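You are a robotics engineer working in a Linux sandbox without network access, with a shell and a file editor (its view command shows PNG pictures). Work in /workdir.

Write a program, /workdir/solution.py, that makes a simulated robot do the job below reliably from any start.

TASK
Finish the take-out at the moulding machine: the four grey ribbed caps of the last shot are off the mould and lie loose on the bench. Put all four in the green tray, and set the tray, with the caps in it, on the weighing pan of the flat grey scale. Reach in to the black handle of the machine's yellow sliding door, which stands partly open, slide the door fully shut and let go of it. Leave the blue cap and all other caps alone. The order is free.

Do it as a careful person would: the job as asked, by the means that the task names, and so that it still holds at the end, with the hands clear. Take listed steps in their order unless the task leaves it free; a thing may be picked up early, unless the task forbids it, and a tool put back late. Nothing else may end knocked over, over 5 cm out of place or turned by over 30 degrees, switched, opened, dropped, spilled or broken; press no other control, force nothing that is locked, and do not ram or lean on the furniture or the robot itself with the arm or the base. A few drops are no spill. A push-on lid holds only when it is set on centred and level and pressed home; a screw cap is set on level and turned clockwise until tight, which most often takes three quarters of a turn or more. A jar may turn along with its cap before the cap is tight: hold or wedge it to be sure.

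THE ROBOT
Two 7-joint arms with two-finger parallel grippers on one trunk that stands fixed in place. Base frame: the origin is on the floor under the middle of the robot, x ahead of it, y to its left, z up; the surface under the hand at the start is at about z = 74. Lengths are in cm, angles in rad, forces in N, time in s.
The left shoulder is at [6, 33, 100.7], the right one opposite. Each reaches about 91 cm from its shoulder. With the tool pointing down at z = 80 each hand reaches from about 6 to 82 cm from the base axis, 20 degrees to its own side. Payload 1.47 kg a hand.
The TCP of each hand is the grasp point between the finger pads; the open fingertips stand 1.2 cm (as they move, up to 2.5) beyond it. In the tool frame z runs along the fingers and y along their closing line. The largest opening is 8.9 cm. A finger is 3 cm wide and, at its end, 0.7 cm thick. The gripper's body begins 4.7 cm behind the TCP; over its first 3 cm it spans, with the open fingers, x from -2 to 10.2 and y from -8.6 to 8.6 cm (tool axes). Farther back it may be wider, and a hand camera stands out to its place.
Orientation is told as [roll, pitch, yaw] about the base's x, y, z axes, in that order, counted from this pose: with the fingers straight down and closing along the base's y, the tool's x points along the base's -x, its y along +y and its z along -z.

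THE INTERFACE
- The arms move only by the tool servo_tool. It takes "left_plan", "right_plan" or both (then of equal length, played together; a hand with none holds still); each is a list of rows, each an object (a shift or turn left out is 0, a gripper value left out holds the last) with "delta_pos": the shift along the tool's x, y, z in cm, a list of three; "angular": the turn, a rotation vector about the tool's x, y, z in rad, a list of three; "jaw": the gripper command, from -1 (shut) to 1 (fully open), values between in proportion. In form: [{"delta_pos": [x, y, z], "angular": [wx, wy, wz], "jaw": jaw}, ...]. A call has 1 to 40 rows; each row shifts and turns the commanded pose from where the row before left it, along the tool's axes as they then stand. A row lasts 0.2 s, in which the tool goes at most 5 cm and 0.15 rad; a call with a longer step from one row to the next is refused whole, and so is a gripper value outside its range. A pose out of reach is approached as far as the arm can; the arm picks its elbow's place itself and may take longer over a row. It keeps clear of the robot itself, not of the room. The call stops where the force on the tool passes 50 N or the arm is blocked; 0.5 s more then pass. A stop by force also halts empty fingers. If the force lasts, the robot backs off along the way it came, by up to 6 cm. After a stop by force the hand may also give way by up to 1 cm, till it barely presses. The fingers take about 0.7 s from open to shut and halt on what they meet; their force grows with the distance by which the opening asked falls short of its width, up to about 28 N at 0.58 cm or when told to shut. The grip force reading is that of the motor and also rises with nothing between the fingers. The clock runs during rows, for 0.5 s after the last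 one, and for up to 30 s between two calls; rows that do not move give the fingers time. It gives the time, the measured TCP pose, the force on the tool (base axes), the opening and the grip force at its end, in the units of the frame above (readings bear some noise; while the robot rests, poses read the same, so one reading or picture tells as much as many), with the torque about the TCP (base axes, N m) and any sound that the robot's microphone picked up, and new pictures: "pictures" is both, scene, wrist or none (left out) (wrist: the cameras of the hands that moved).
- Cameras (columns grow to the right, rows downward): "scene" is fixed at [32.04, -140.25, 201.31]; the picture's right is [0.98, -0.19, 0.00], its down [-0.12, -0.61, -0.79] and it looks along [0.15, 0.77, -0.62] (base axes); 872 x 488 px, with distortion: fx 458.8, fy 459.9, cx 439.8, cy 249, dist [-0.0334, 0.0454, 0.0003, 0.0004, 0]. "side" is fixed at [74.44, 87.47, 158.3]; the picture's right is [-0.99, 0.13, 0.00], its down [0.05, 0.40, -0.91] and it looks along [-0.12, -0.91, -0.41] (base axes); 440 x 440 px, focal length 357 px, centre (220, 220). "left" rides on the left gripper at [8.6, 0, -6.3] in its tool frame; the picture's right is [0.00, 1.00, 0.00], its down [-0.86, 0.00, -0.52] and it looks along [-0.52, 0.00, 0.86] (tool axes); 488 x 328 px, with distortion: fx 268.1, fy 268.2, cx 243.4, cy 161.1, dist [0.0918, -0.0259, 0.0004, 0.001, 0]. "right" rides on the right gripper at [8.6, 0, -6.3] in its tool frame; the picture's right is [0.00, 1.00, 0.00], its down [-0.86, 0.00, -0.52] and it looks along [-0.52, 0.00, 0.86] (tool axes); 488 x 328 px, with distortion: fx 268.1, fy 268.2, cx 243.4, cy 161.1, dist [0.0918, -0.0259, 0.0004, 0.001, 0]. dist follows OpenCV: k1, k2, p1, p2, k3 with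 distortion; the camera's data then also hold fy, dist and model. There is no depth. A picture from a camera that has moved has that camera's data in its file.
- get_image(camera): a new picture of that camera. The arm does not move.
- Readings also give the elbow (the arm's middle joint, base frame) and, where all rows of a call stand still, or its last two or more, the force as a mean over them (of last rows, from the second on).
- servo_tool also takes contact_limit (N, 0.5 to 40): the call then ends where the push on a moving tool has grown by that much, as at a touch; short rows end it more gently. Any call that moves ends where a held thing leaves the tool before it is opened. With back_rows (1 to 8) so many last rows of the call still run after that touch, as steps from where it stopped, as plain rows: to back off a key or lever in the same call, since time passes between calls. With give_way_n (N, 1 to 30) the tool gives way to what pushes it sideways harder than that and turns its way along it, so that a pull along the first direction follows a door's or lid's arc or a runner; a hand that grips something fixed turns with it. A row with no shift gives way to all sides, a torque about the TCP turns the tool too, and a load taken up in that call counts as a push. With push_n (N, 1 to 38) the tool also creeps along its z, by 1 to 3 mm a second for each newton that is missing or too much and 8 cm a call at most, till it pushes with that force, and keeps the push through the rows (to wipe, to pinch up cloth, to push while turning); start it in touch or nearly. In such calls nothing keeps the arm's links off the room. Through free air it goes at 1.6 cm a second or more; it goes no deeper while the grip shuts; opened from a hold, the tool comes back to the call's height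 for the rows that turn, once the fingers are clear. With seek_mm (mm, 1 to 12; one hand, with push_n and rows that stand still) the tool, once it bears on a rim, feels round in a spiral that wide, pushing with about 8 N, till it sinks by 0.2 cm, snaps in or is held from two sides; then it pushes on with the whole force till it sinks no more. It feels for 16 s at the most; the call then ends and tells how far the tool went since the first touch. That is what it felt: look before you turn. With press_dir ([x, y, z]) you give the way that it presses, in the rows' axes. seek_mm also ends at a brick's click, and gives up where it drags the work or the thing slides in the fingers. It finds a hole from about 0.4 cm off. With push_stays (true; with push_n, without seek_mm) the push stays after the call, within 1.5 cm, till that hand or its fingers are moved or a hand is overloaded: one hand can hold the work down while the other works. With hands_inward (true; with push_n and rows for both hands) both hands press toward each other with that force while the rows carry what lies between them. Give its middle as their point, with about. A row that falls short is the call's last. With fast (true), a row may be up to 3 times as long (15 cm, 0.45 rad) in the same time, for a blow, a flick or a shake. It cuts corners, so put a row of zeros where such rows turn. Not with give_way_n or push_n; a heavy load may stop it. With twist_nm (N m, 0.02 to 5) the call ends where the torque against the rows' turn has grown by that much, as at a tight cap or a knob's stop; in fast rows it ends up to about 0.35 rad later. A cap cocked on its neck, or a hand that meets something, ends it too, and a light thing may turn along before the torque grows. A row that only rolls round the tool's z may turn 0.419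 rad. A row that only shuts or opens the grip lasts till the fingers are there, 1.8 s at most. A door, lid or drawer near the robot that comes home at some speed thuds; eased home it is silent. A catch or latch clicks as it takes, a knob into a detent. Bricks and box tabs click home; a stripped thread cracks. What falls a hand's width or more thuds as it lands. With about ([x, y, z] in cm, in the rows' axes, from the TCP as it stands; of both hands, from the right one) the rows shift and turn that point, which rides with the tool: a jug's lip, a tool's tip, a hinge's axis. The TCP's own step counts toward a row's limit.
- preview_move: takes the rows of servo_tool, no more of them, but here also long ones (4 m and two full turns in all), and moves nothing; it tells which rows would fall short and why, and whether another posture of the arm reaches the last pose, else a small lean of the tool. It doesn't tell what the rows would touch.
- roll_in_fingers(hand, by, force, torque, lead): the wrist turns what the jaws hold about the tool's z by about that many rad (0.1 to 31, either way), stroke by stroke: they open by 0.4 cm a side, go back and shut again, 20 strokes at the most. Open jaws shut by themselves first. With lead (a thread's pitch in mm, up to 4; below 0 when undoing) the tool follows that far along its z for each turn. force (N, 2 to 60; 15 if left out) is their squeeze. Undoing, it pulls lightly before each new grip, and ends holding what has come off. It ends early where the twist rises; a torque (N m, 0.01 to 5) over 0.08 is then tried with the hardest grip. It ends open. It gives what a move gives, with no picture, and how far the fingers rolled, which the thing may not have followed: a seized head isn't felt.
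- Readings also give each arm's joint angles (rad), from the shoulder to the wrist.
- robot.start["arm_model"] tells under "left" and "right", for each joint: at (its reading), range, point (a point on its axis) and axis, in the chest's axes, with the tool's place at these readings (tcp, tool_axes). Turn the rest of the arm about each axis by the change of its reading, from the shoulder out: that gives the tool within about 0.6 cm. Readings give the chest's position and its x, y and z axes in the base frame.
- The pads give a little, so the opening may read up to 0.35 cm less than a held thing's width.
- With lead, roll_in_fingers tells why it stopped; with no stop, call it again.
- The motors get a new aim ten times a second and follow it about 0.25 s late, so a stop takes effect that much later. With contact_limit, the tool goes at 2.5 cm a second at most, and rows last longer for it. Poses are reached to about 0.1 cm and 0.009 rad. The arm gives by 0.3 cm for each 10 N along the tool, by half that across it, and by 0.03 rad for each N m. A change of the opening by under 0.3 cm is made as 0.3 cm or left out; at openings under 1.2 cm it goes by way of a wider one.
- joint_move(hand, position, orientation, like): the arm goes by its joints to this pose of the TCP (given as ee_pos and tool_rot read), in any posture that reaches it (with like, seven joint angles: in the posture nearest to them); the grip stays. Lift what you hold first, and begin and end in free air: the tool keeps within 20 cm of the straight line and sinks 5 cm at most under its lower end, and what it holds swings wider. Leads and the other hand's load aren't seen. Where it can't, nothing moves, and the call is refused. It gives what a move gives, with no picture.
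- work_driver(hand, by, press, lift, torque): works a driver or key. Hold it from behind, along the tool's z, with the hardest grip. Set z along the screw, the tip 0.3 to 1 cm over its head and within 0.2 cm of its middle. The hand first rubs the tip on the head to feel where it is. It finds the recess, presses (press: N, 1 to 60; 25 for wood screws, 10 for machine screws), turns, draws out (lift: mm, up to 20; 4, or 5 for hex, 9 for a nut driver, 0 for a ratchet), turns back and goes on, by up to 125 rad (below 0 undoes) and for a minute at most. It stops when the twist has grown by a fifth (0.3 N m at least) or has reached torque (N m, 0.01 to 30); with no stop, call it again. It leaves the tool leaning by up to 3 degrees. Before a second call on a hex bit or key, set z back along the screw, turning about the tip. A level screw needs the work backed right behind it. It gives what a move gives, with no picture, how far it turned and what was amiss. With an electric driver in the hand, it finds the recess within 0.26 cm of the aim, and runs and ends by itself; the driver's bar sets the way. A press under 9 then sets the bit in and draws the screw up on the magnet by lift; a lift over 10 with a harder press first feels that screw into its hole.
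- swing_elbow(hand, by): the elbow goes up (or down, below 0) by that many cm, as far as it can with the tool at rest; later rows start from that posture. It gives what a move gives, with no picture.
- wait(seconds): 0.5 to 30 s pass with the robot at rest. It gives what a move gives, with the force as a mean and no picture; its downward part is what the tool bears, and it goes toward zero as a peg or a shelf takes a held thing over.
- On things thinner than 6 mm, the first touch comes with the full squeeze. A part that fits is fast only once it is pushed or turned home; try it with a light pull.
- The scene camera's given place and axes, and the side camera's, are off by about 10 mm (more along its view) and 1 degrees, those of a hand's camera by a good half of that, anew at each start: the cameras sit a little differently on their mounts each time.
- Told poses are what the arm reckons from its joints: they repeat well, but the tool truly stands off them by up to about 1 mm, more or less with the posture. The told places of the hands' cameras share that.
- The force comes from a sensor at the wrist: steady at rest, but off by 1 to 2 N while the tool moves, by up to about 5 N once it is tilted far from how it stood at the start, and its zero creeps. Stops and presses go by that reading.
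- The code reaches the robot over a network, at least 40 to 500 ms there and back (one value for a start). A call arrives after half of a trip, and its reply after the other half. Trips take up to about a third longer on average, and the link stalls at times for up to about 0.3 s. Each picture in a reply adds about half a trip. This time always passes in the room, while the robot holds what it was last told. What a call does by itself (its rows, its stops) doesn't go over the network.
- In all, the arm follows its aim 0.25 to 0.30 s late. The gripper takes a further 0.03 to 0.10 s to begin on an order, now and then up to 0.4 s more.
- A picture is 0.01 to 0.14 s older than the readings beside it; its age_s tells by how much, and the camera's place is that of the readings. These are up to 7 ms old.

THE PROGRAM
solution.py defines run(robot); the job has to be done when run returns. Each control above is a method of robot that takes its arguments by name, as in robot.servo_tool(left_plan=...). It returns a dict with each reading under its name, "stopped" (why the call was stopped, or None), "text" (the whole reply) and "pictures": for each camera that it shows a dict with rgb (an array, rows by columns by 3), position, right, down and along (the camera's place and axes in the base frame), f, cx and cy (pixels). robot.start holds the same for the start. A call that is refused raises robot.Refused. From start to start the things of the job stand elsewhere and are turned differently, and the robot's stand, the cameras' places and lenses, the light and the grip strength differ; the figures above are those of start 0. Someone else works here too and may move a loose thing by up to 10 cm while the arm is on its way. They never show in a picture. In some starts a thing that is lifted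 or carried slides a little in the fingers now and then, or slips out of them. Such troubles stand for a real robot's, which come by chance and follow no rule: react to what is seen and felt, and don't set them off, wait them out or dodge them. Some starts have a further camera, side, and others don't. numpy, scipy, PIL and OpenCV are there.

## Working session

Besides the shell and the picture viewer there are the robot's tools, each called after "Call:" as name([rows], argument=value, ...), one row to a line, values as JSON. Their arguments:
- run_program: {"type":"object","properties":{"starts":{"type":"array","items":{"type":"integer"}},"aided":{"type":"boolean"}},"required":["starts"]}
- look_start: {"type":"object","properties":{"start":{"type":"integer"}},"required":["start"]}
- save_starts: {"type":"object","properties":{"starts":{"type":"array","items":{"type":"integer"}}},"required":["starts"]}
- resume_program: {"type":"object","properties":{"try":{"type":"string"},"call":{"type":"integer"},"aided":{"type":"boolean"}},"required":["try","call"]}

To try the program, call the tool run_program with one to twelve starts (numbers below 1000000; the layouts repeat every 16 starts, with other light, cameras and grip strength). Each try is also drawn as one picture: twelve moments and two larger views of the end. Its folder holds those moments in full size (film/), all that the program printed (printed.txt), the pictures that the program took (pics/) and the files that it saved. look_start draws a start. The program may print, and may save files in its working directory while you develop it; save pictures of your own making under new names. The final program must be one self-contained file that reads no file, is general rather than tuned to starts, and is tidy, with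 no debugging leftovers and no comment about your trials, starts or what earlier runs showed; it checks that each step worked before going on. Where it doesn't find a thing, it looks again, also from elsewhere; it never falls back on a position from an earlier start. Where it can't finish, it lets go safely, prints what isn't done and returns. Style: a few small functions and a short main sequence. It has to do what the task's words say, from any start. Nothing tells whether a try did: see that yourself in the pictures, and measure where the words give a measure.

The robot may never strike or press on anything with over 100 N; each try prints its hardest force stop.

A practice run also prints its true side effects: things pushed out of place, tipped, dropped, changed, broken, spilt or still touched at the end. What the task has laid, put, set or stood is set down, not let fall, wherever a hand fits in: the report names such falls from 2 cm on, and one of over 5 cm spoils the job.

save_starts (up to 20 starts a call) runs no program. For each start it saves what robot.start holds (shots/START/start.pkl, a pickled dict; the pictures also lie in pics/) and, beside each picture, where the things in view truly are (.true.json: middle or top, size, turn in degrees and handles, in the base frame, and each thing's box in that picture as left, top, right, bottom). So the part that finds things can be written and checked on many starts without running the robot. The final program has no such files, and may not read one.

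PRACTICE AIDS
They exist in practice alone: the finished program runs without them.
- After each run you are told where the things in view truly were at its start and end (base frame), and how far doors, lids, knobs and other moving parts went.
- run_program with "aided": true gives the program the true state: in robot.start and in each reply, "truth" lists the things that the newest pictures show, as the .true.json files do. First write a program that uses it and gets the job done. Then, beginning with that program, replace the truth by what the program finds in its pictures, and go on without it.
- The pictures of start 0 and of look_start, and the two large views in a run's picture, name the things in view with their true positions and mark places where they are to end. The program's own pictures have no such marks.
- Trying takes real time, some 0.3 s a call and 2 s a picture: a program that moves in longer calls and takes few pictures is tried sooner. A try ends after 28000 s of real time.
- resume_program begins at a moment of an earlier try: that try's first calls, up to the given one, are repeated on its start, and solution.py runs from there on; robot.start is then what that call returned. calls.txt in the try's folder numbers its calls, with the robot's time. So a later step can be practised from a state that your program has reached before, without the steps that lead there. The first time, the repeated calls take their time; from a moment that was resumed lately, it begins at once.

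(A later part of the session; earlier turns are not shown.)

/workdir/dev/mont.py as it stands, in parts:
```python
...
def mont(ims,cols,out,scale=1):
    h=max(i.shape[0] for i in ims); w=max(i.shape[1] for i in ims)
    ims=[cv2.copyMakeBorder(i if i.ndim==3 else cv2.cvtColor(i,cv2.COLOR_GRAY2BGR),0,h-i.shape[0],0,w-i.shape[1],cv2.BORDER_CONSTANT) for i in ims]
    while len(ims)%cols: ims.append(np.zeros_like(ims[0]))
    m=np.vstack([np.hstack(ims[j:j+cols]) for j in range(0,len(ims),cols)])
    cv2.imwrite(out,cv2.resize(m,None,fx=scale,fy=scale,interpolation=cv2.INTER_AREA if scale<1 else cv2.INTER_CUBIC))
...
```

Call:
run_program(starts=[1], aided=true)

```text
start 1: the program ran to its end; ended at 57 s after 48 calls; force stops 0; side effects: none; picture: runs/007_start1/film.png
truly, at the start (base frame, cm): moulded cap from the upper near mould core middle [22.5, 50.4, 75.3], turned 144.0 degrees; green cap tray middle [50.7, 42.2, 75.7], turned 71.0 degrees; moulded cap from the upper far mould core middle [22.4, 29.4, 75.3], turned -68.0 degrees; moulded cap from the lower near mould core middle [51.0, 18.9, 75.3], turned -7.0 degrees; moulded cap from the lower far mould core middle [39.4, -18.4, 75.3], turned -142.0 degrees; bench scale pan top [52.8, 3.0, 75.8], turned -90.0 degrees; yellow safety door middle [95.6, 83.6, 151.0], slid to 20.0 (shut 0.0, open 82.0)
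truly, at the end (base frame, cm): moulded cap from the upper near mould core middle [22.5, 50.4, 75.3], turned 144.0 degrees; green cap tray middle [50.7, 42.2, 75.7], turned 71.0 degrees; moulded cap from the upper far mould core middle [22.4, 29.4, 75.3], turned -68.0 degrees; moulded cap from the lower near mould core middle [51.0, 18.9, 75.3], turned -7.0 degrees; moulded cap from the lower far mould core middle [39.4, -18.4, 75.3], turned -142.0 degrees; bench scale pan top [52.8, 3.0, 75.8], turned -90.0 degrees; yellow safety door middle [95.6, 83.6, 151.0], slid to 20.0 (shut 0.0, open 82.0)
truly, parts that move: yellow safety door slides from 0 (shut) to 820 (open) mm: 200 at the start, 200 to 200 on the way, 200 at the end; left bench drawer slides from 0 (shut) to 360 (open) mm: 0 at the start, 0 to 0 on the way, 0 at the end; bench scale tare button slides from 0 (shut) to 2 (open) mm: -0 at the start, -0 to -0 on the way, -0 at the end; mould open key slides from 0 (shut) to 2 (open) mm: -0 at the start, -0 to -0 on the way, -0 at the end; nozzle in key slides from 0 (shut) to 2 (open) mm: -0 at the start, -0 to -0 on the way, -0 at the end; semi-auto key slides from 0 (shut) to 2 (open) mm: -0 at the start, -0 to -0 on the way, -0 at the end; lube key slides from 0 (shut) to 2 (open) mm: -0 at the start, -0 to -0 on the way, -0 at the end; cycle start key slides from 0 (shut) to 2 (open) mm: -0 at the start, -0 to -0 on the way, -0 at the end
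.54] [0.012, -0.75, -0.34, 2.091, -0.079, 1.246, -0.298] 8.87 8.8 None 911.0
right [ 38.93 -48.01 122.14   3.14   0.54] [0.012, -0.75, -0.34, 2.091, -0.079, 1.246, -0.297] 0.0 10.3 None 916.2
left [ 38.88  13.92 122.1    3.14   0.54] [0.148, -0.66, 0.346, 2.04, -0.035, 1.243, 0.483] 0.0 12.2 None 920.5
left [ 38.88  14.01 122.13   3.14   0.55] [0.148, -0.661, 0.344, 2.04, -0.033, 1.243, 0.48] 8.87 13.6 None 923.7
left [ 38.94  47.99 122.2    3.14   0.54] [0.01, -0.749, -0.339, 2.089, -0.079, 1.248, -0.295] 8.87 16.1 None 928.3
right [ 38.84 -13.92 122.13   3.14   0.55] [0.152, -0.66, 0.347, 2.039, -0.044, 1.244, 0.487] 0.0 17.8 None 931.9
right [ 38.93 -14.03 122.16   3.14   0.55] [0.154, -0.658, 0.342, 2.039, -0.04, 1.244, 0.485] 8.87 19.2 None 934.6
right [ 38.99 -47.97 122.14   3.14   0.54] [0.012, -0.75, -0.34, 2.093, -0.077, 1.243, -0.297] 8.87 21.7 None 938.3
left [ 42.56  42.24 105.25   3.14   0.55] [-0.81, -0.812, 0.386, 2.592, 0.668, 0.904, -0.785] 8.87 24.2 None 942.3
left [ 2.249e+01  5.018e+01  8.289e+01  3.480e+00 -1.000e-02] [-1.161, -0.648, 0.44, 2.998, 0.379, 0.789, -0.742] 7.96 26.5 None 946.7
left [ 40.89  46.14 100.23   3.14   0.54] [-0.808, -0.744, 0.321, 2.707, 0.698, 0.771, -0.935] 7.96 28.5 None 950.3
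left [22.5  29.44 83.    3.11 -0.24] [-0.536, -0.925, 0.826, 2.983, 0.642, 1.26, -0.391] 7.96 31.4 None 956.2
left [ 40.91  35.7  100.03   3.14   0.54] [-0.675, -0.97, 0.524, 2.787, 0.784, 0.827, -0.67] 7.96 34.2 None 960.5
left [50.95 19.   83.09  3.26  0.  ] [-1.714, -0.499, 1.963, 2.185, 0.63, 0.853, -0.037] 7.96 36.8 None 964.7
left [ 40.87  30.6  100.09   3.15   0.54] [-0.52, -0.995, 0.567, 2.793, 0.724, 0.794, -0.445] 7.96 38.8 None 967.9
left [ 39.51 -18.43  83.03   2.64   0.  ] [-1.44, -0.918, 2.138, 1.515, 0.812, 1.166, 0.04] 7.96 42.7 None 972.3
left [ 41.04  11.8  100.07   3.14   0.54] [-0.412, -0.939, 0.97, 2.569, 0.716, 0.778, 0.084] 7.96 45.8 None 977.6
left [42.71  3.02 98.14  3.14  0.55] [0.628, -0.225, 0.169, 2.382, -0.576, 0.667, 1.204] 7.96 48.8 None 980.7
left [ 49.98  18.02 135.03   3.14   1.57] [-0.361, -0.778, 0.433, 2.342, -0.698, -0.07, 0.997] 7.96 50.7 None 984.9
left [ 49.96  34.   134.98   3.14   1.57] [0.035, -0.737, -0.065, 2.487, -0.091, -0.178, 0.044] 7.96 53.2 None 989.2
left [ 68.08  30.07 128.95   3.15   1.57] [-0.279, -0.058, 0.386, 2.1, 0.239, -0.487, -0.194] 7.96 55.1 None 992.7
left [ 67.99  41.74 129.05   3.14   1.57] [-0.354, 0.0, 0.01, 1.997, -0.717, -0.543, 0.641] 7.96 56.4 None 996.4
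can True
```

```bash
cd /workdir; d=$(ls -d runs/* | tail -1); cat $d/printed.txt | cut -c1-250; python3 - <<E
import pickle,sys; sys.path.insert(0,'dev'); from mont import mont
L=pickle.load(open('$d/log.pkl','rb'))
mont([l['pic']['rgb'][...,::-1] for l in L],4,'dev/z1.png',.9)
E
```

```text
left [ 19.13  25.67 135.28   0.     0.  ] [0.89, -0.501, -0.124, 1.203, -0.091, 2.435, -2.431] 8.87 0.0 None 897.3
right [ 32.71 -33.   122.92   0.     0.  ] [-0.899, -0.653, 0.445, 1.738, 0.291, 1.991, 2.726] 8.87 0.0 None 897.3
left [ 38.9   48.02 122.16   3.14   0.54] [0.009, -0.749, -0.339, 2.091, -0.077, 1.246, -0.304] 8.87 3.2 None 900.9
dict_keys(['stopped', 'text', 'taken', 'truth', 'pictures'])
left [ 38.89  48.01 122.14   3.14   0.54] [0.007, -0.749, -0.337, 2.093, -0.077, 1.246, -0.298] 0.0 4.6 None 904.2
right [ 38.92 -48.   122.16   3.14   0.54] [0.012, -0.75, -0.34, 2.091, -0.079, 1.246, -0.298] 8.87 8.8 None 911.0
right [ 38.93 -48.01 122.14   3.14   0.54] [0.012, -0.75, -0.34, 2.091, -0.079, 1.246, -0.297] 0.0 10.3 None 916.2
left [ 38.88  13.92 122.1    3.14   0.54] [0.148, -0.66, 0.346, 2.04, -0.035, 1.243, 0.483] 0.0 12.2 None 920.5
left [ 38.88  14.01 122.13   3.14   0.55] [0.148, -0.661, 0.344, 2.04, -0.033, 1.243, 0.48] 8.87 13.6 None 923.7
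left [ 38.94  47.99 122.2    3.14   0.54] [0.01, -0.749, -0.339, 2.089, -0.079, 1.248, -0.295] 8.87 16.1 None 928.3
right [ 38.84 -13.92 122.13   3.14   0.55] [0.152, -0.66, 0.347, 2.039, -0.044, 1.244, 0.487] 0.0 17.8 None 931.9
right [ 38.93 -14.03 122.16   3.14   0.55] [0.154, -0.658, 0.342, 2.039, -0.04, 1.244, 0.485] 8.87 19.2 None 934.6
right [ 38.99 -47.97 122.14   3.14   0.54] [0.012, -0.75, -0.34, 2.093, -0.077, 1.243, -0.297] 8.87 21.7 None 938.3
left [ 42.56  42.24 105.25   3.14   0.55] [-0.81, -0.812, 0.386, 2.592, 0.668, 0.904, -0.785] 8.87 24.2 None 942.3
left [ 2.249e+01  5.018e+01  8.289e+01  3.480e+00 -1.000e-02] [-1.161, -0.648, 0.44, 2.998, 0.379, 0.789, -0.742] 7.96 26.5 None 946.7
left [ 40.89  46.14 100.23   3.14   0.54] [-0.808, -0.744, 0.321, 2.707, 0.698, 0.771, -0.935] 7.96 28.5 None 950.3
left [22.5  29.44 83.    3.11 -0.24] [-0.536, -0.925, 0.826, 2.983, 0.642, 1.26, -0.391] 7.96 31.4 None 956.2
left [ 40.91  35.7  100.03   3.14   0.54] [-0.675, -0.97, 0.524, 2.787, 0.784, 0.827, -0.67] 7.96 34.2 None 960.5
left [50.95 19.   83.09  3.26  0.  ] [-1.714, -0.499, 1.963, 2.185, 0.63, 0.853, -0.037] 7.96 36.8 None 964.7
left [ 40.87  30.6  100.09   3.15   0.54] [-0.52, -0.995, 0.567, 2.793, 0.724, 0.794, -0.445] 7.96 38.8 None 967.9
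left [ 39.51 -18.43  83.03   2.64   0.  ] [-1.44, -0.918, 2.138, 1.515, 0.812, 1.166, 0.04] 7.96 42.7 None 972.3
left [ 41.04  11.8  100.07   3.14   0.54] [-0.412, -0.939, 0.97, 2.569, 0.716, 0.778, 0.084] 7.96 45.8 None 977.6
left [42.71  3.02 98.14  3.14  0.55] [0.628, -0.225, 0.169, 2.382, -0.576, 0.667, 1.204] 7.96 48.8 None 980.7
left [ 49.98  18.02 135.03   3.14   1.57] [-0.361, -0.778, 0.433, 2.342, -0.698, -0.07, 0.997] 7.96 50.7 None 984.9
left [ 49.96  34.   134.98   3.14   1.57] [0.035, -0.737, -0.065, 2.487, -0.091, -0.178, 0.044] 7.96 53.2 None 989.2
left [ 68.08  30.07 128.95   3.15   1.57] [-0.279, -0.058, 0.386, 2.1, 0.239, -0.487, -0.194] 7.96 55.1 None 992.7
left [ 67.99  41.74 129.05   3.14   1.57] [-0.354, 0.0, 0.01, 1.997, -0.717, -0.543, 0.641] 7.96 56.4 None 996.4
can True
```

View /workdir/dev/z1.png

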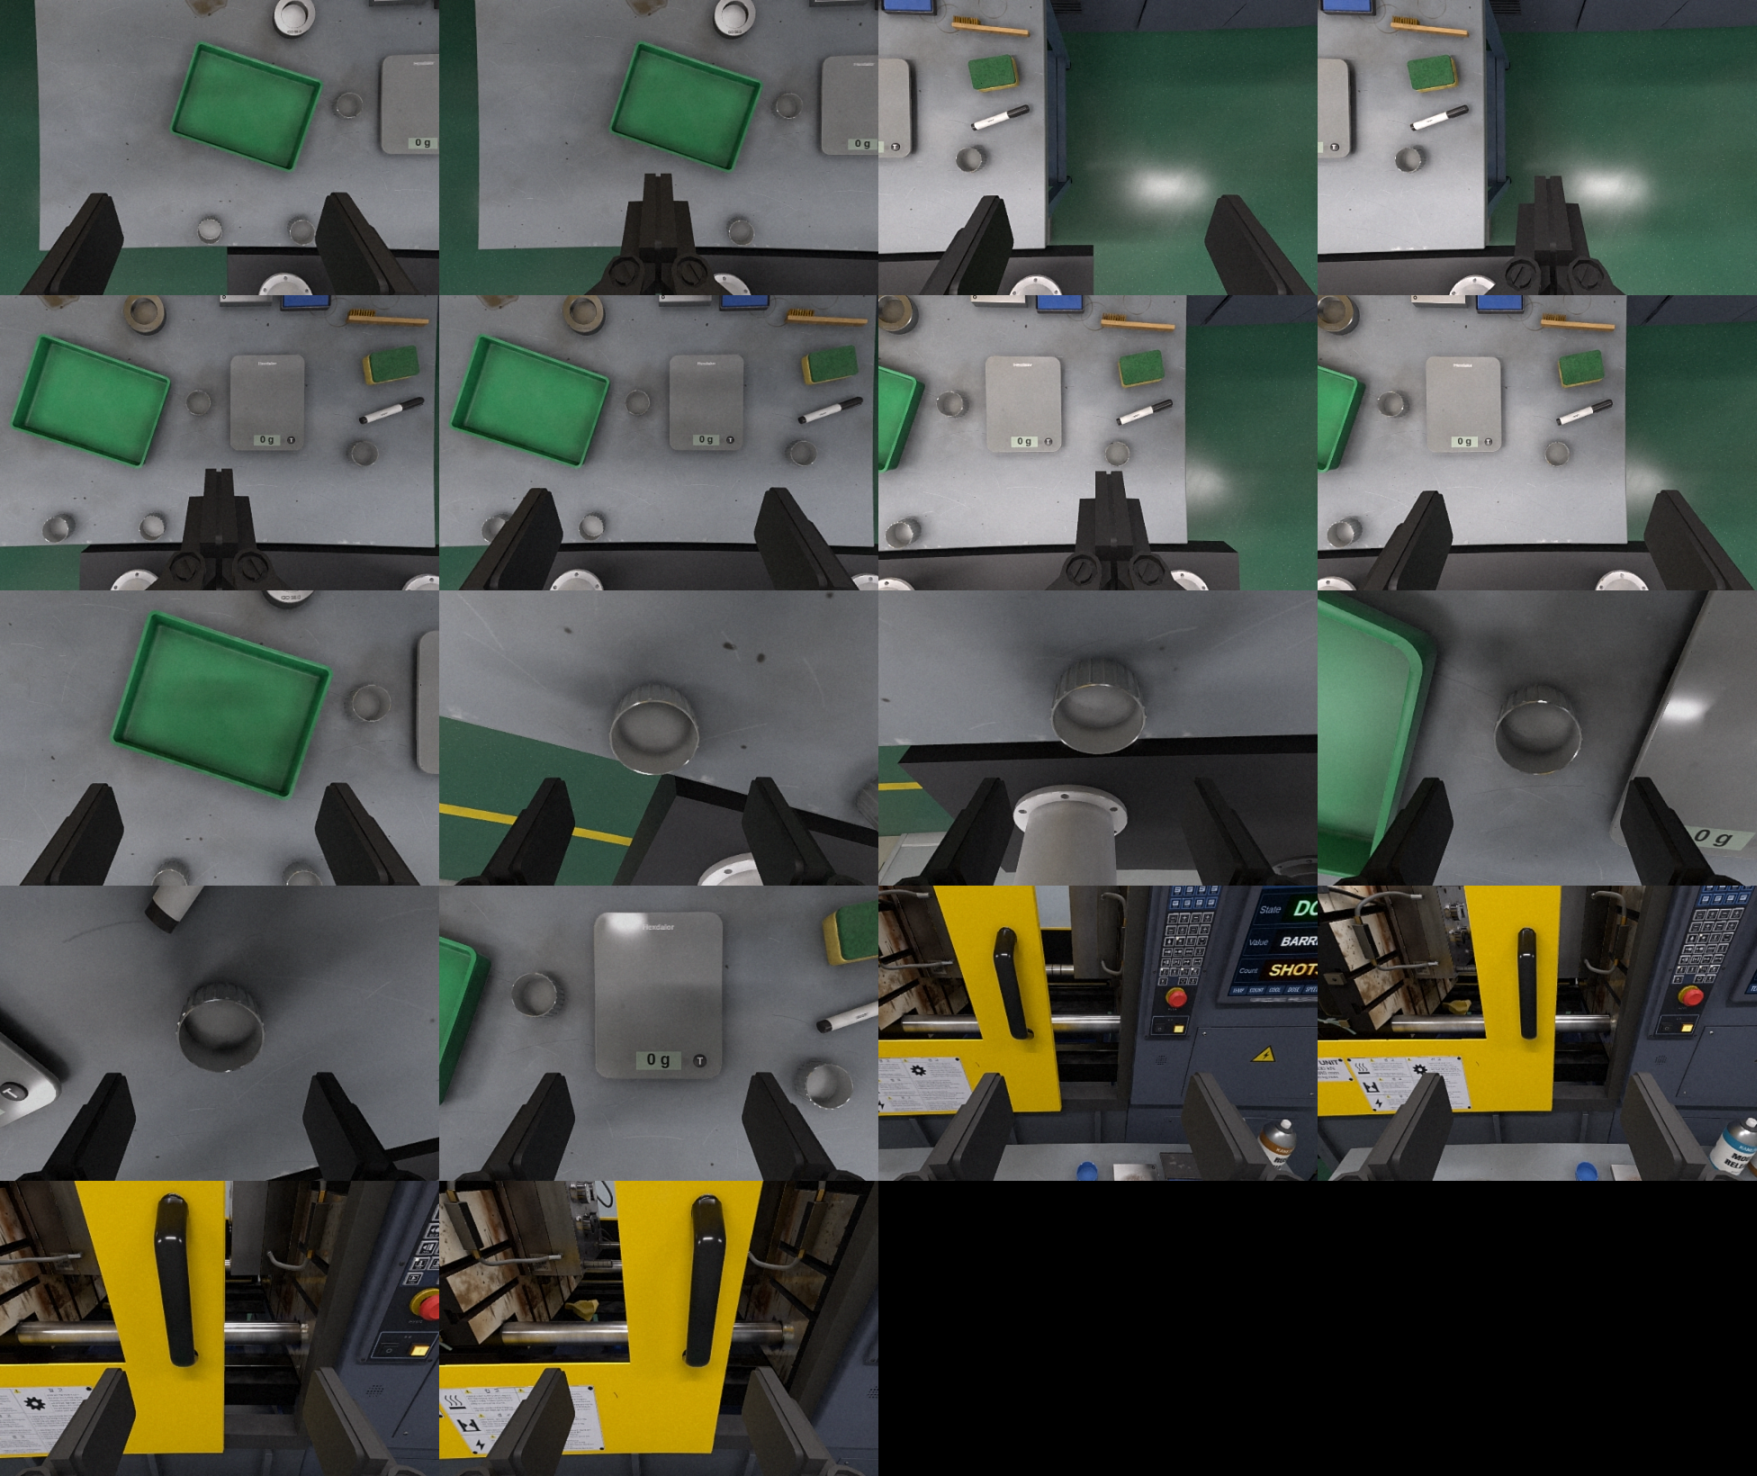

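Call:
run_program(starts=[14,15,5,7,10,11,12,3,16,24,20,29], aided=true)

```text
start 14: the program ran to its end; ended at 71 s after 47 calls; force stops 0; side effects: none; picture: runs/008_start14/film.png
truly, at the start (base frame, cm): moulded cap from the upper near mould core middle [29.7, 5.6, 75.3], turned -139.0 degrees; green cap tray middle [49.4, -15.3, 75.7], turned 75.0 degrees; moulded cap from the upper far mould core middle [25.0, -5.6, 75.3], turned -83.0 degrees; moulded cap from the lower near mould core middle [41.7, -38.4, 75.3], turned 102.0 degrees; moulded cap from the lower far mould core middle [25.1, -51.9, 75.3], turned -71.0 degrees; bench scale pan top [52.8, -52.0, 75.8], turned -90.0 degrees; yellow safety door middle [95.6, 28.6, 151.0], slid to 20.0 (shut 0.0, open 82.0)
truly, at the end (base frame, cm): moulded cap from the upper near mould core middle [29.7, 5.6, 75.3], turned -139.0 degrees; green cap tray middle [49.4, -15.3, 75.7], turned 75.0 degrees; moulded cap from the upper far mould core middle [25.0, -5.6, 75.3], turned -83.0 degrees; moulded cap from the lower near mould core middle [41.7, -38.4, 75.3], turned 102.0 degrees; moulded cap from the lower far mould core middle [25.1, -51.9, 75.3], turned -71.0 degrees; bench scale pan top [52.8, -52.0, 75.8], turned -90.0 degrees; yellow safety door middle [95.6, 28.6, 151.0], slid to 20.0 (shut 0.0, open 82.0)
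truly, parts that move: yellow safety door slides from 0 (shut) to 820 (open) mm: 200 at the start, 200 to 200 on the way, 200 at the end; bench scale tare button slides from 0 (shut) to 2 (open) mm: -0 at the start, -0 to -0 on the way, -0 at the end; mould open key slides from 0 (shut) to 2 (open) mm: -0 at the start, -0 to -0 on the way, -0 at the end; nozzle in key slides from 0 (shut) to 2 (open) mm: -0 at the start, -0 to -0 on the way, -0 at the end; semi-auto key slides from 0 (shut) to 2 (open) mm: -0 at the start, -0 to -0 on the way, -0 at the end; lube key slides from 0 (shut) to 2 (open) mm: -0 at the start, -0 to -0 on the way, -0 at the end; cycle start key slides from 0 (shut) to 2 (open) mm: -0 at the start, -0 to -0 on the way, -0 at the end; temperature minus key slides from 0 (shut) to 2 (open) mm: -0 at the start, -0 to -0 on the way, -0 at the end
 -0.75, -0.335, 2.096, -0.068, 1.239, -0.305] 8.9 10.4 None 160.8
right [ 38.97 -47.99 122.15   3.14   0.55] [-0.002, -0.75, -0.333, 2.096, -0.068, 1.239, -0.307] 0.0 12.5 None 165.1
left [ 38.89  14.07 122.15   3.14   0.55] [0.155, -0.665, 0.337, 2.046, -0.037, 1.237, 0.482] 0.0 15.8 None 172.5
left [ 38.92  13.97 122.12   3.14   0.55] [0.155, -0.661, 0.34, 2.044, -0.037, 1.237, 0.483] 8.9 18.7 None 178.0
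left [ 38.96  48.   122.13   3.14   0.55] [0.01, -0.752, -0.339, 2.094, -0.079, 1.241, -0.297] 8.9 22.0 None 185.5
right [ 38.91 -14.09 122.17   3.14   0.55] [0.15, -0.661, 0.34, 2.04, -0.038, 1.243, 0.483] 0.0 24.7 None 189.1
right [ 38.9  -14.   122.17   3.14   0.55] [0.15, -0.66, 0.344, 2.039, -0.038, 1.243, 0.485] 8.9 27.7 None 194.6
right [ 38.92 -48.06 122.16   3.15   0.54] [0.012, -0.75, -0.344, 2.093, -0.077, 1.244, -0.304] 8.9 30.4 None 198.7
right [ 41.28 -15.27 105.1    3.14   0.54] [0.696, -0.632, -0.082, 2.529, -0.485, 0.845, 0.869] 8.9 32.9 None 202.7
right [29.72  5.67 83.13  3.79 -0.  ] [1.059, 0.154, -0.04, 2.281, 0.01, 0.709, 0.363] 8.0 36.2 None 208.0
right [ 40.9   -4.93 100.17   3.15   0.55] [0.86, -0.344, -0.044, 2.435, -0.606, 0.744, 1.204] 8.0 39.2 None 213.8
right [25.03 -5.56 82.87  3.23  0.  ] [1.075, -0.204, -0.115, 2.707, -0.042, 0.641, 0.909] 8.0 41.8 None 217.0
right [ 40.88 -10.47 100.21   3.14   0.55] [0.775, -0.485, -0.066, 2.553, -0.586, 0.73, 1.089] 8.0 44.5 None 221.9
right [ 41.89 -38.39  82.86   3.54   0.  ] [0.969, -0.246, -1.147, 2.599, -0.356, 0.679, -0.279] 8.0 47.4 None 225.7
right [ 40.81 -26.73 100.24   3.14   0.55] [0.55, -0.864, -0.304, 2.794, -0.595, 0.724, 0.646] 8.0 49.9 None 230.6
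right [ 2.510e+01 -5.189e+01  8.292e+01  2.780e+00 -1.000e-02] [0.127, -0.759, -1.021, 2.861, -0.822, 0.935, 0.19] 8.0 53.0 None 234.5
right [ 40.92 -33.6  100.29   3.14   0.54] [0.475, -0.949, -0.469, 2.8, -0.634, 0.757, 0.447] 8.0 55.8 None 241.5
right [ 42.74 -52.    98.19   3.14   0.54] [-0.812, -0.496, 0.229, 2.613, 0.684, 0.656, -1.065] 8.0 58.5 None 245.1
right [ 49.94 -17.9  135.06   3.14   1.57] [-0.372, -0.784, 0.445, 2.342, -0.688, -0.068, 0.993] 8.0 62.4 None 251.8
right [ 50.04 -34.05 134.99   3.14   1.57] [0.033, -0.735, -0.065, 2.485, -0.091, -0.183, 0.044] 8.0 65.6 None 257.6
right [ 68.07 -25.15 129.     3.14   1.57] [-0.81, -0.03, 1.096, 2.026, 0.611, -0.513, -0.517] 8.0 68.2 None 263.5
right [ 67.99 -13.32 129.     3.14   1.57] [-0.248, 0.36, 1.089, 1.637, 1.063, -0.915, -1.281] 8.0 70.3 None 267.3
can True

start 15: the program ran to its end; ended at 63 s after 48 calls; force stops 0; side effects: none; picture: runs/008_start15/film.png
truly, at the start (base frame, cm): moulded cap from the upper near mould core middle [22.5, 43.5, 75.3], turned -6.0 degrees; green cap tray middle [44.2, 34.5, 75.7], turned -75.0 degrees; moulded cap from the upper far mould core middle [24.5, 29.8, 75.3], turned 120.0 degrees; moulded cap from the lower near mould core middle [20.6, 16.5, 75.3], turned -81.0 degrees; moulded cap from the lower far mould core middle [25.1, -12.6, 75.3], turned 103.0 degrees; bench scale pan top [52.8, 3.0, 75.8], turned -90.0 degrees; yellow safety door middle [95.6, 83.6, 151.0], slid to 20.0 (shut 0.0, open 82.0)
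truly, at the end (base frame, cm): moulded cap from the upper near mould core middle [22.5, 43.5, 75.3], turned -6.0 degrees; green cap tray middle [44.2, 34.5, 75.7], turned -75.0 degrees; moulded cap from the upper far mould core middle [24.5, 29.8, 75.3], turned 120.0 degrees; moulded cap from the lower near mould core middle [20.6, 16.5, 75.3], turned -81.0 degrees; moulded cap from the lower far mould core middle [25.1, -12.6, 75.3], turned 103.0 degrees; bench scale pan top [52.8, 3.0, 75.8], turned -90.0 degrees; yellow safety door middle [95.6, 83.6, 151.0], slid to 20.0 (shut 0.0, open 82.0)
truly, parts that move: yellow safety door slides from 0 (shut) to 820 (open) mm: 200 at the start, 200 to 200 on the way, 200 at the end; left bench drawer slides from 0 (shut) to 360 (open) mm: 0 at the start, 0 to 0 on the way, 0 at the end; bench scale tare button slides from 0 (shut) to 2 (open) mm: -0 at the start, -0 to -0 on the way, -0 at the end; right bench drawer slides from 0 (shut) to 360 (open) mm: 0 at the start, 0 to 0 on the way, 0 at the end; mould open key slides from 0 (shut) to 2 (open) mm: -0 at the start, -0 to -0 on the way, -0 at the end; nozzle in key slides from 0 (shut) to 2 (open) mm: -0 at the start, -0 to -0 on the way, -0 at the end; semi-auto key slides from 0 (shut) to 2 (open) mm: -0 at the start, -0 to -0 on the way, -0 at the end; lube key slides from 0 (shut) to 2 (open) mm: -0 at the start, -0 to -0 on the way, -0 at the end
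98 122.18   3.15   0.54] [-0.019, -0.742, -0.326, 2.091, -0.052, 1.246, -0.321] 8.88 9.2 None 103.3
right [ 38.95 -48.01 122.19   3.14   0.54] [-0.019, -0.742, -0.326, 2.089, -0.052, 1.244, -0.319] 0.0 10.8 None 109.2
left [ 38.87  13.89 122.11   3.14   0.54] [0.15, -0.658, 0.347, 2.037, -0.038, 1.246, 0.483] 0.0 12.8 None 113.5
left [ 38.89  14.02 122.2    3.14   0.55] [0.15, -0.661, 0.342, 2.04, -0.035, 1.241, 0.482] 8.88 14.4 None 116.7
left [ 38.94  47.92 122.22   3.14   0.54] [0.012, -0.752, -0.339, 2.091, -0.08, 1.246, -0.291] 8.88 17.1 None 122.6
right [ 38.94 -14.05 122.16   3.14   0.54] [0.152, -0.661, 0.339, 2.042, -0.035, 1.239, 0.482] 0.0 19.6 None 126.1
right [ 38.91 -13.96 122.16   3.14   0.55] [0.152, -0.661, 0.34, 2.042, -0.035, 1.241, 0.483] 8.88 22.5 None 131.4
right [ 38.96 -47.97 122.15   3.14   0.54] [0.012, -0.75, -0.34, 2.093, -0.075, 1.243, -0.3] 8.88 25.2 None 135.8
left [ 36.09  34.49 105.24   3.14   0.54] [-0.625, -1.201, 0.361, 2.754, 0.613, 1.093, -0.557] 8.88 27.6 None 140.0
left [22.48 43.47 82.81  3.64  0.  ] [-0.899, -0.948, 0.485, 3.129, 0.485, 0.958, -0.4] 7.97 30.0 None 145.1
left [ 41.03  39.   100.2    3.15   0.55] [-0.618, -0.874, 0.377, 2.78, 0.656, 0.75, -0.675] 7.97 33.0 None 150.3
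left [24.51 29.92 82.96  3.45 -0.25] [-0.614, -0.784, 0.768, 2.941, 0.62, 1.185, -0.122] 7.97 36.3 None 157.2
left [ 40.81  32.02 100.12   3.14   0.55] [-0.524, -0.983, 0.525, 2.801, 0.703, 0.784, -0.485] 7.97 39.5 None 162.3
left [20.7  16.48 83.12  2.75 -0.  ] [0.258, -0.873, 0.742, 3.025, 0.686, 0.963, -0.04] 7.97 42.9 None 168.5
left [ 40.8   25.39 100.23   3.14   0.55] [-0.227, -0.916, 0.496, 2.798, 0.464, 0.677, -0.093] 7.97 45.9 None 173.0
left [ 25.03 -12.67  82.92   2.74  -0.  ] [-0.981, -0.525, 2.086, 2.087, 0.604, 0.878, 0.347] 7.97 48.9 None 178.3
left [ 41.16  11.01 100.08   3.14   0.54] [-0.232, -0.752, 0.852, 2.578, 0.414, 0.66, 0.326] 7.97 51.4 None 183.0
left [42.72  2.96 98.13  3.14  0.54] [0.62, -0.223, 0.18, 2.379, -0.571, 0.67, 1.199] 7.97 54.1 None 187.3
left [ 49.98  18.06 135.     3.14   1.57] [-0.37, -0.78, 0.44, 2.346, -0.682, -0.077, 0.981] 7.97 56.3 None 192.0
left [ 49.93  34.   134.97   3.14   1.57] [0.049, -0.738, -0.037, 2.489, 0.091, -0.183, -0.113] 7.97 59.0 None 198.2
left [ 68.07  30.06 129.06   3.14   1.57] [-0.112, -0.056, 0.23, 2.094, 0.267, -0.482, -0.227] 7.97 60.8 None 201.9
left [ 67.95  41.92 129.07   3.14   1.57] [-0.19, -0.003, -0.15, 2.0, -0.703, -0.536, 0.628] 7.97 62.4 None 205.7
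can True

start 5: the program ran to its end; ended at 54 s after 47 calls; force stops 0; side effects: none; picture: runs/008_start5/film.png
truly, at the start (base frame, cm): moulded cap from the upper near mould core middle [30.7, 55.0, 75.3], turned -48.0 degrees; green cap tray middle [50.8, 28.3, 75.7], turned 84.0 degrees; moulded cap from the upper far mould core middle [28.1, 38.8, 75.3], turned 46.0 degrees; moulded cap from the lower near mould core middle [26.7, 28.9, 75.3], turned -126.0 degrees; moulded cap from the lower far mould core middle [35.0, -1.2, 75.3], turned 81.0 degrees; bench scale pan top [52.8, 3.0, 75.8], turned -90.0 degrees; yellow safety door middle [95.6, 83.6, 151.0], slid to 20.0 (shut 0.0, open 82.0)
truly, at the end (base frame, cm): moulded cap from the upper near mould core middle [30.7, 55.0, 75.3], turned -48.0 degrees; green cap tray middle [50.8, 28.3, 75.7], turned 84.0 degrees; moulded cap from the upper far mould core middle [28.1, 38.8, 75.3], turned 46.0 degrees; moulded cap from the lower near mould core middle [26.7, 28.9, 75.3], turned -126.0 degrees; moulded cap from the lower far mould core middle [35.0, -1.2, 75.3], turned 81.0 degrees; bench scale pan top [52.8, 3.0, 75.8], turned -90.0 degrees; yellow safety door middle [95.6, 83.6, 151.0], slid to 20.0 (shut 0.0, open 82.0)
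truly, parts that move: yellow safety door slides from 0 (shut) to 820 (open) mm: 200 at the start, 200 to 200 on the way, 200 at the end; bench scale tare button slides from 0 (shut) to 2 (open) mm: -0 at the start, -0 to -0 on the way, -0 at the end; mould open key slides from 0 (shut) to 2 (open) mm: -0 at the start, -0 to -0 on the way, -0 at the end; nozzle in key slides from 0 (shut) to 2 (open) mm: -0 at the start, -0 to -0 on the way, -0 at the end; semi-auto key slides from 0 (shut) to 2 (open) mm: -0 at the start, -0 to -0 on the way, -0 at the end; lube key slides from 0 (shut) to 2 (open) mm: -0 at the start, -0 to -0 on the way, -0 at the end; cycle start key slides from 0 (shut) to 2 (open) mm: -0 at the start, -0 to -0 on the way, -0 at the end; temperature minus key slides from 0 (shut) to 2 (open) mm: -0 at the start, -0 to -0 on the way, -0 at the end
8.94 -47.99 122.14   3.14   0.54] [0.003, -0.75, -0.335, 2.094, -0.073, 1.243, -0.304] 8.88 8.2 None 229.0
right [ 38.95 -48.   122.19   3.14   0.54] [0.003, -0.749, -0.335, 2.091, -0.072, 1.244, -0.304] 0.0 9.9 None 233.2
left [ 38.95  14.09 122.14   3.14   0.54] [0.145, -0.661, 0.344, 2.04, -0.033, 1.241, 0.476] 0.0 12.6 None 239.2
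left [ 38.85  13.98 122.09   3.14   0.54] [0.145, -0.661, 0.346, 2.04, -0.031, 1.243, 0.48] 8.88 14.9 None 244.0
left [ 38.91  48.03 122.13   3.14   0.54] [0.012, -0.75, -0.342, 2.093, -0.075, 1.244, -0.3] 8.88 16.8 None 250.1
right [ 38.9  -14.04 122.12   3.14   0.54] [0.15, -0.66, 0.342, 2.039, -0.035, 1.244, 0.482] 0.0 19.3 None 253.7
right [ 38.91 -14.05 122.12   3.14   0.54] [0.148, -0.66, 0.342, 2.039, -0.035, 1.244, 0.482] 8.88 21.7 None 257.4
right [ 38.89 -48.03 122.1    3.14   0.54] [0.01, -0.752, -0.342, 2.094, -0.075, 1.244, -0.3] 8.88 23.6 None 261.8
left [ 42.7   28.36 105.14   3.14   0.55] [-0.661, -1.016, 0.632, 2.615, 0.756, 0.953, -0.443] 8.88 25.5 None 264.6
left [30.53 54.91 82.97  3.35 -0.  ] [-1.237, -0.253, 0.531, 2.716, 0.213, 0.663, -0.686] 8.01 28.2 None 268.9
left [ 41.03  41.55 100.13   3.14   0.55] [-0.768, -0.853, 0.419, 2.751, 0.752, 0.799, -0.833] 8.01 30.2 None 274.8
left [27.97 38.8  82.98  3.71  0.  ] [-0.895, -0.862, 0.803, 3.005, 0.726, 0.958, -0.209] 8.01 32.4 None 277.6
left [ 41.09  33.62 100.15   3.14   0.54] [-0.66, -1.0, 0.576, 2.78, 0.803, 0.841, -0.609] 8.01 34.6 None 281.6
left [26.62 28.84 83.01  2.61 -0.  ] [-0.281, -0.897, 0.646, 3.068, 0.613, 0.956, -0.757] 8.01 37.1 None 286.6
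left [ 40.98  28.71 100.15   3.15   0.54] [-0.503, -1.007, 0.613, 2.782, 0.742, 0.799, -0.393] 8.01 39.2 None 290.6
left [34.93 -1.06 82.8   2.94  0.  ] [-0.963, -0.641, 1.766, 2.25, 0.808, 0.935, 0.089] 8.01 41.9 None 294.1
left [ 40.93  13.57 100.18   3.14   0.55] [-0.419, -0.977, 0.939, 2.602, 0.75, 0.796, 0.021] 8.01 43.9 None 298.5
left [42.73  2.99 98.13  3.14  0.54] [0.613, -0.225, 0.183, 2.384, -0.567, 0.661, 1.197] 8.01 46.2 None 301.3
left [ 49.97  17.95 135.03   3.14   1.57] [-0.365, -0.78, 0.44, 2.34, -0.691, -0.065, 0.991] 8.01 48.3 None 304.9
left [ 50.    34.   134.97   3.14   1.57] [0.049, -0.735, 0.005, 2.477, 0.295, -0.176, -0.29] 8.01 51.0 None 311.0
left [ 68.03  29.88 129.05   3.14   1.57] [0.112, -0.054, 0.021, 2.096, 0.281, -0.487, -0.243] 8.01 52.8 None 314.5
left [ 67.94  41.86 129.09   3.14   1.57] [0.016, 0.0, -0.361, 1.997, -0.714, -0.545, 0.637] 8.01 54.1 None 317.4
can True

start 7: the program ran to its end; ended at 66 s after 47 calls; force stops 0; side effects: none; picture: runs/008_start7/film.png
truly, at the start (base frame, cm): moulded cap from the upper near mould core middle [32.7, -10.9, 75.3], turned 7.0 degrees; green cap tray middle [63.8, -0.3, 75.7], turned -53.0 degrees; moulded cap from the upper far mould core middle [26.3, -28.5, 75.3], turned 145.0 degrees; moulded cap from the lower near mould core middle [23.2, -45.8, 75.3], turned -164.0 degrees; moulded cap from the lower far mould core middle [41.2, -35.5, 75.3], turned -35.0 degrees; bench scale pan top [52.8, -52.0, 75.8], turned -90.0 degrees; yellow safety door middle [95.6, 28.6, 151.0], slid to 20.0 (shut 0.0, open 82.0)
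truly, at the end (base frame, cm): moulded cap from the upper near mould core middle [32.7, -10.9, 75.3], turned 7.0 degrees; green cap tray middle [63.8, -0.3, 75.7], turned -53.0 degrees; moulded cap from the upper far mould core middle [26.3, -28.5, 75.3], turned 145.0 degrees; moulded cap from the lower near mould core middle [23.2, -45.8, 75.3], turned -164.0 degrees; moulded cap from the lower far mould core middle [41.2, -35.5, 75.3], turned -35.0 degrees; bench scale pan top [52.8, -52.0, 75.8], turned -90.0 degrees; yellow safety door middle [95.6, 28.6, 151.0], slid to 20.0 (shut 0.0, open 82.0)
truly, parts that move: yellow safety door slides from 0 (shut) to 820 (open) mm: 200 at the start, 200 to 200 on the way, 200 at the end; bench scale tare button slides from 0 (shut) to 2 (open) mm: -0 at the start, -0 to -0 on the way, -0 at the end; right bench drawer slides from 0 (shut) to 360 (open) mm: 0 at the start, 0 to 0 on the way, 0 at the end; mould open key slides from 0 (shut) to 2 (open) mm: -0 at the start, -0 to -0 on the way, -0 at the end; nozzle in key slides from 0 (shut) to 2 (open) mm: -0 at the start, -0 to -0 on the way, -0 at the end; semi-auto key slides from 0 (shut) to 2 (open) mm: -0 at the start, -0 to -0 on the way, -0 at the end; lube key slides from 0 (shut) to 2 (open) mm: -0 at the start, -0 to -0 on the way, -0 at the end; cycle start key slides from 0 (shut) to 2 (open) mm: -0 at the start, -0 to -0 on the way, -0 at the end
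, -0.044, 1.239, -0.326] 8.88 8.8 None 100.0
right [ 38.9  -47.96 122.18   3.14   0.55] [-0.038, -0.744, -0.314, 2.096, -0.044, 1.239, -0.326] 0.0 10.6 None 103.6
left [ 38.95  13.95 122.17   3.14   0.54] [0.148, -0.656, 0.344, 2.033, -0.037, 1.248, 0.482] 0.0 12.9 None 109.3
left [ 38.93  13.98 122.14   3.14   0.54] [0.15, -0.658, 0.344, 2.037, -0.035, 1.246, 0.482] 8.88 14.8 None 113.1
left [ 39.03  48.03 122.18   3.14   0.55] [0.014, -0.749, -0.34, 2.089, -0.079, 1.244, -0.297] 8.88 17.7 None 118.0
right [ 38.92 -14.09 122.22   3.14   0.55] [0.15, -0.663, 0.342, 2.042, -0.037, 1.241, 0.478] 0.0 20.3 None 123.2
right [ 38.92 -13.99 122.19   3.14   0.55] [0.15, -0.66, 0.344, 2.04, -0.038, 1.241, 0.482] 8.88 23.0 None 127.1
right [ 38.87 -48.02 122.13   3.14   0.54] [0.012, -0.752, -0.34, 2.091, -0.08, 1.25, -0.302] 8.88 25.2 None 132.2
right [ 55.72  -0.37 105.11   3.14   0.55] [0.675, 0.086, 0.002, 1.868, -0.473, 0.806, 0.942] 8.88 28.4 None 136.2
right [ 3.267e+01 -1.076e+01  8.307e+01  3.180e+00 -1.000e-02] [0.805, -0.166, -0.115, 2.662, -0.021, 0.648, 0.674] 7.95 32.0 None 143.4
right [ 40.81  -5.62 100.14   3.14   0.55] [0.642, -0.367, 0.15, 2.457, -0.513, 0.714, 1.131] 7.95 34.9 None 147.9
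right [ 26.25 -28.61  83.01   3.38  -0.  ] [0.552, -0.86, -0.471, 3.091, -0.45, 0.906, 0.286] 7.95 37.5 None 152.4
right [ 41.01 -14.34 100.14   3.14   0.55] [0.597, -0.581, 0.005, 2.641, -0.485, 0.677, 0.923] 7.95 39.9 None 156.7
right [ 23.19 -45.83  83.22   3.25  -0.  ] [0.07, -1.028, -0.89, 3.023, -0.84, 1.108, -0.14] 7.95 43.5 None 162.1
right [ 40.81 -23.13 100.     3.14   0.55] [0.539, -0.785, -0.182, 2.772, -0.522, 0.691, 0.71] 7.95 46.9 None 166.7
right [ 41.27 -35.54  82.98   3.6    0.  ] [0.852, -0.237, -0.949, 2.634, -0.314, 0.672, -0.298] 7.95 49.0 None 170.9
right [ 40.99 -17.76 100.28   3.14   0.54] [0.621, -0.663, -0.103, 2.69, -0.52, 0.693, 0.864] 7.95 52.1 None 175.8
right [ 42.77 -52.03  98.21   3.15   0.54] [-0.815, -0.492, 0.229, 2.611, 0.691, 0.66, -1.072] 7.95 55.2 None 180.5
right [ 50.03 -17.97 135.03   3.14   1.57] [-0.38, -0.782, 0.447, 2.344, -0.681, -0.08, 0.991] 7.95 58.7 None 186.1
right [ 50.06 -33.99 134.98   3.15   1.57] [0.063, -0.73, 0.023, 2.466, 0.431, -0.183, -0.408] 7.95 61.6 None 192.9
right [ 67.94 -25.22 129.1    3.14   1.57] [0.056, -0.014, 0.257, 2.016, 0.661, -0.527, -0.586] 7.95 63.6 None 196.6
right [ 68.07 -13.1  128.87   3.14   1.57] [0.284, 0.213, 0.387, 1.676, 1.141, -0.742, -1.115] 7.95 65.3 None 201.3
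can True

start 10: the program ran to its end; ended at 67 s after 47 calls; force stops 0; side effects: none; picture: runs/008_start10/film.png
truly, at the start (base frame, cm): moulded cap from the upper near mould core middle [22.3, -6.5, 75.3], turned -33.0 degrees; green cap tray middle [47.9, -5.6, 75.7], turned 93.0 degrees; moulded cap from the upper far mould core middle [26.2, -18.9, 75.3], turned 0.0 degrees; moulded cap from the lower near mould core middle [47.1, -33.1, 75.3], turned 168.0 degrees; moulded cap from the lower far mould core middle [25.7, -48.6, 75.3], turned -146.0 degrees; bench scale pan top [52.8, -47.0, 75.8], turned -90.0 degrees; yellow safety door middle [95.6, 33.6, 151.0], slid to 20.0 (shut 0.0, open 82.0)
truly, at the end (base frame, cm): moulded cap from the upper near mould core middle [22.3, -6.5, 75.3], turned -33.0 degrees; green cap tray middle [47.9, -5.6, 75.7], turned 93.0 degrees; moulded cap from the upper far mould core middle [26.2, -18.9, 75.3], turned 0.0 degrees; moulded cap from the lower near mould core middle [47.1, -33.1, 75.3], turned 168.0 degrees; moulded cap from the lower far mould core middle [25.7, -48.6, 75.3], turned -146.0 degrees; bench scale pan top [52.8, -47.0, 75.8], turned -90.0 degrees; yellow safety door middle [95.6, 33.6, 151.0], slid to 20.0 (shut 0.0, open 82.0)
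truly, parts that move: yellow safety door slides from 0 (shut) to 820 (open) mm: 200 at the start, 200 to 200 on the way, 200 at the end; bench scale tare button slides from 0 (shut) to 2 (open) mm: -0 at the start, -0 to -0 on the way, -0 at the end; right bench drawer slides from 0 (shut) to 360 (open) mm: 0 at the start, 0 to 0 on the way, 0 at the end; mould open key slides from 0 (shut) to 2 (open) mm: -0 at the start, -0 to -0 on the way, -0 at the end; nozzle in key slides from 0 (shut) to 2 (open) mm: -0 at the start, -0 to -0 on the way, -0 at the end; semi-auto key slides from 0 (shut) to 2 (open) mm: -0 at the start, -0 to -0 on the way, -0 at the end; lube key slides from 0 (shut) to 2 (open) mm: -0 at the start, -0 to -0 on the way, -0 at the end; cycle start key slides from 0 (shut) to 2 (open) mm: -0 at the start, -0 to -0 on the way, -0 at the end
0.735, -0.302, 2.094, -0.023, 1.239, -0.346] 8.89 9.9 None 221.8
right [ 38.92 -48.02 122.14   3.14   0.55] [-0.068, -0.735, -0.3, 2.096, -0.023, 1.239, -0.347] 0.0 12.0 None 227.5
left [ 38.96  14.05 122.17   3.14   0.55] [0.154, -0.658, 0.34, 2.039, -0.038, 1.243, 0.482] 0.0 15.1 None 235.1
left [ 38.96  14.05 122.16   3.14   0.55] [0.154, -0.658, 0.34, 2.039, -0.038, 1.243, 0.482] 8.89 17.9 None 240.1
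left [ 38.95  47.93 122.15   3.14   0.54] [0.012, -0.75, -0.339, 2.093, -0.08, 1.244, -0.293] 8.89 21.0 None 246.4
right [ 38.92 -13.93 122.17   3.14   0.55] [0.15, -0.656, 0.346, 2.035, -0.04, 1.246, 0.485] 0.0 23.0 None 249.7
right [ 38.89 -14.   122.15   3.14   0.54] [0.15, -0.66, 0.344, 2.039, -0.038, 1.244, 0.483] 8.89 25.1 None 254.0
right [ 38.9  -48.01 122.17   3.14   0.55] [0.009, -0.752, -0.34, 2.093, -0.075, 1.244, -0.302] 8.89 27.5 None 257.8
right [ 39.75  -5.53 105.08   3.14   0.55] [0.88, -0.424, -0.026, 2.361, -0.536, 0.901, 1.126] 8.89 30.2 None 261.2
right [22.38 -6.56 83.06  3.75 -0.  ] [1.241, -0.3, -0.243, 2.782, -0.112, 0.653, 0.487] 7.99 33.2 None 267.2
right [ 40.9   -6.1  100.26   3.14   0.55] [0.827, -0.372, -0.031, 2.456, -0.595, 0.745, 1.183] 7.99 35.9 None 271.6
right [ 26.18 -18.93  82.94   3.11   0.  ] [0.885, -0.597, -0.34, 2.985, -0.281, 0.747, 0.841] 7.99 38.3 None 275.6
right [ 40.93 -12.23 100.26   3.14   0.55] [0.78, -0.531, -0.108, 2.587, -0.599, 0.731, 1.058] 7.99 40.8 None 279.7
right [ 47.15 -33.19  82.97   2.87   0.  ] [0.702, 0.049, -0.705, 2.44, 0.051, 0.665, 0.234] 7.99 43.3 None 284.1
right [ 40.91 -19.25 100.15   3.14   0.55] [0.693, -0.705, -0.204, 2.707, -0.604, 0.724, 0.885] 7.99 45.8 None 288.3
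right [ 25.62 -48.57  82.85   2.63   0.  ] [0.148, -0.824, -0.963, 2.923, -0.826, 0.958, 0.443] 7.99 48.8 None 292.2
right [ 41.   -27.08 100.32   3.14   0.54] [0.628, -0.878, -0.382, 2.777, -0.663, 0.763, 0.684] 7.99 51.7 None 297.2
right [ 42.71 -47.    98.13   3.14   0.55] [-0.771, -0.618, 0.319, 2.697, 0.733, 0.656, -0.97] 7.99 54.6 None 300.8
right [ 49.97 -17.93 135.06   3.14   1.57] [-0.372, -0.785, 0.45, 2.344, -0.653, -0.061, 0.967] 7.99 58.2 None 307.2
right [ 49.98 -33.95 134.98   3.14   1.57] [0.04, -0.735, -0.007, 2.485, 0.194, -0.187, -0.197] 7.99 61.3 None 312.8
right [ 67.99 -20.22 129.04   3.14   1.57] [-1.388, -0.209, 1.67, 1.983, 0.667, -0.461, -0.394] 7.99 64.0 None 317.9
right [ 68.07  -8.41 128.99   3.14   1.57] [-1.45, -0.703, 1.642, 1.778, 0.923, -0.208, -0.199] 7.99 66.0 None 321.5
can True

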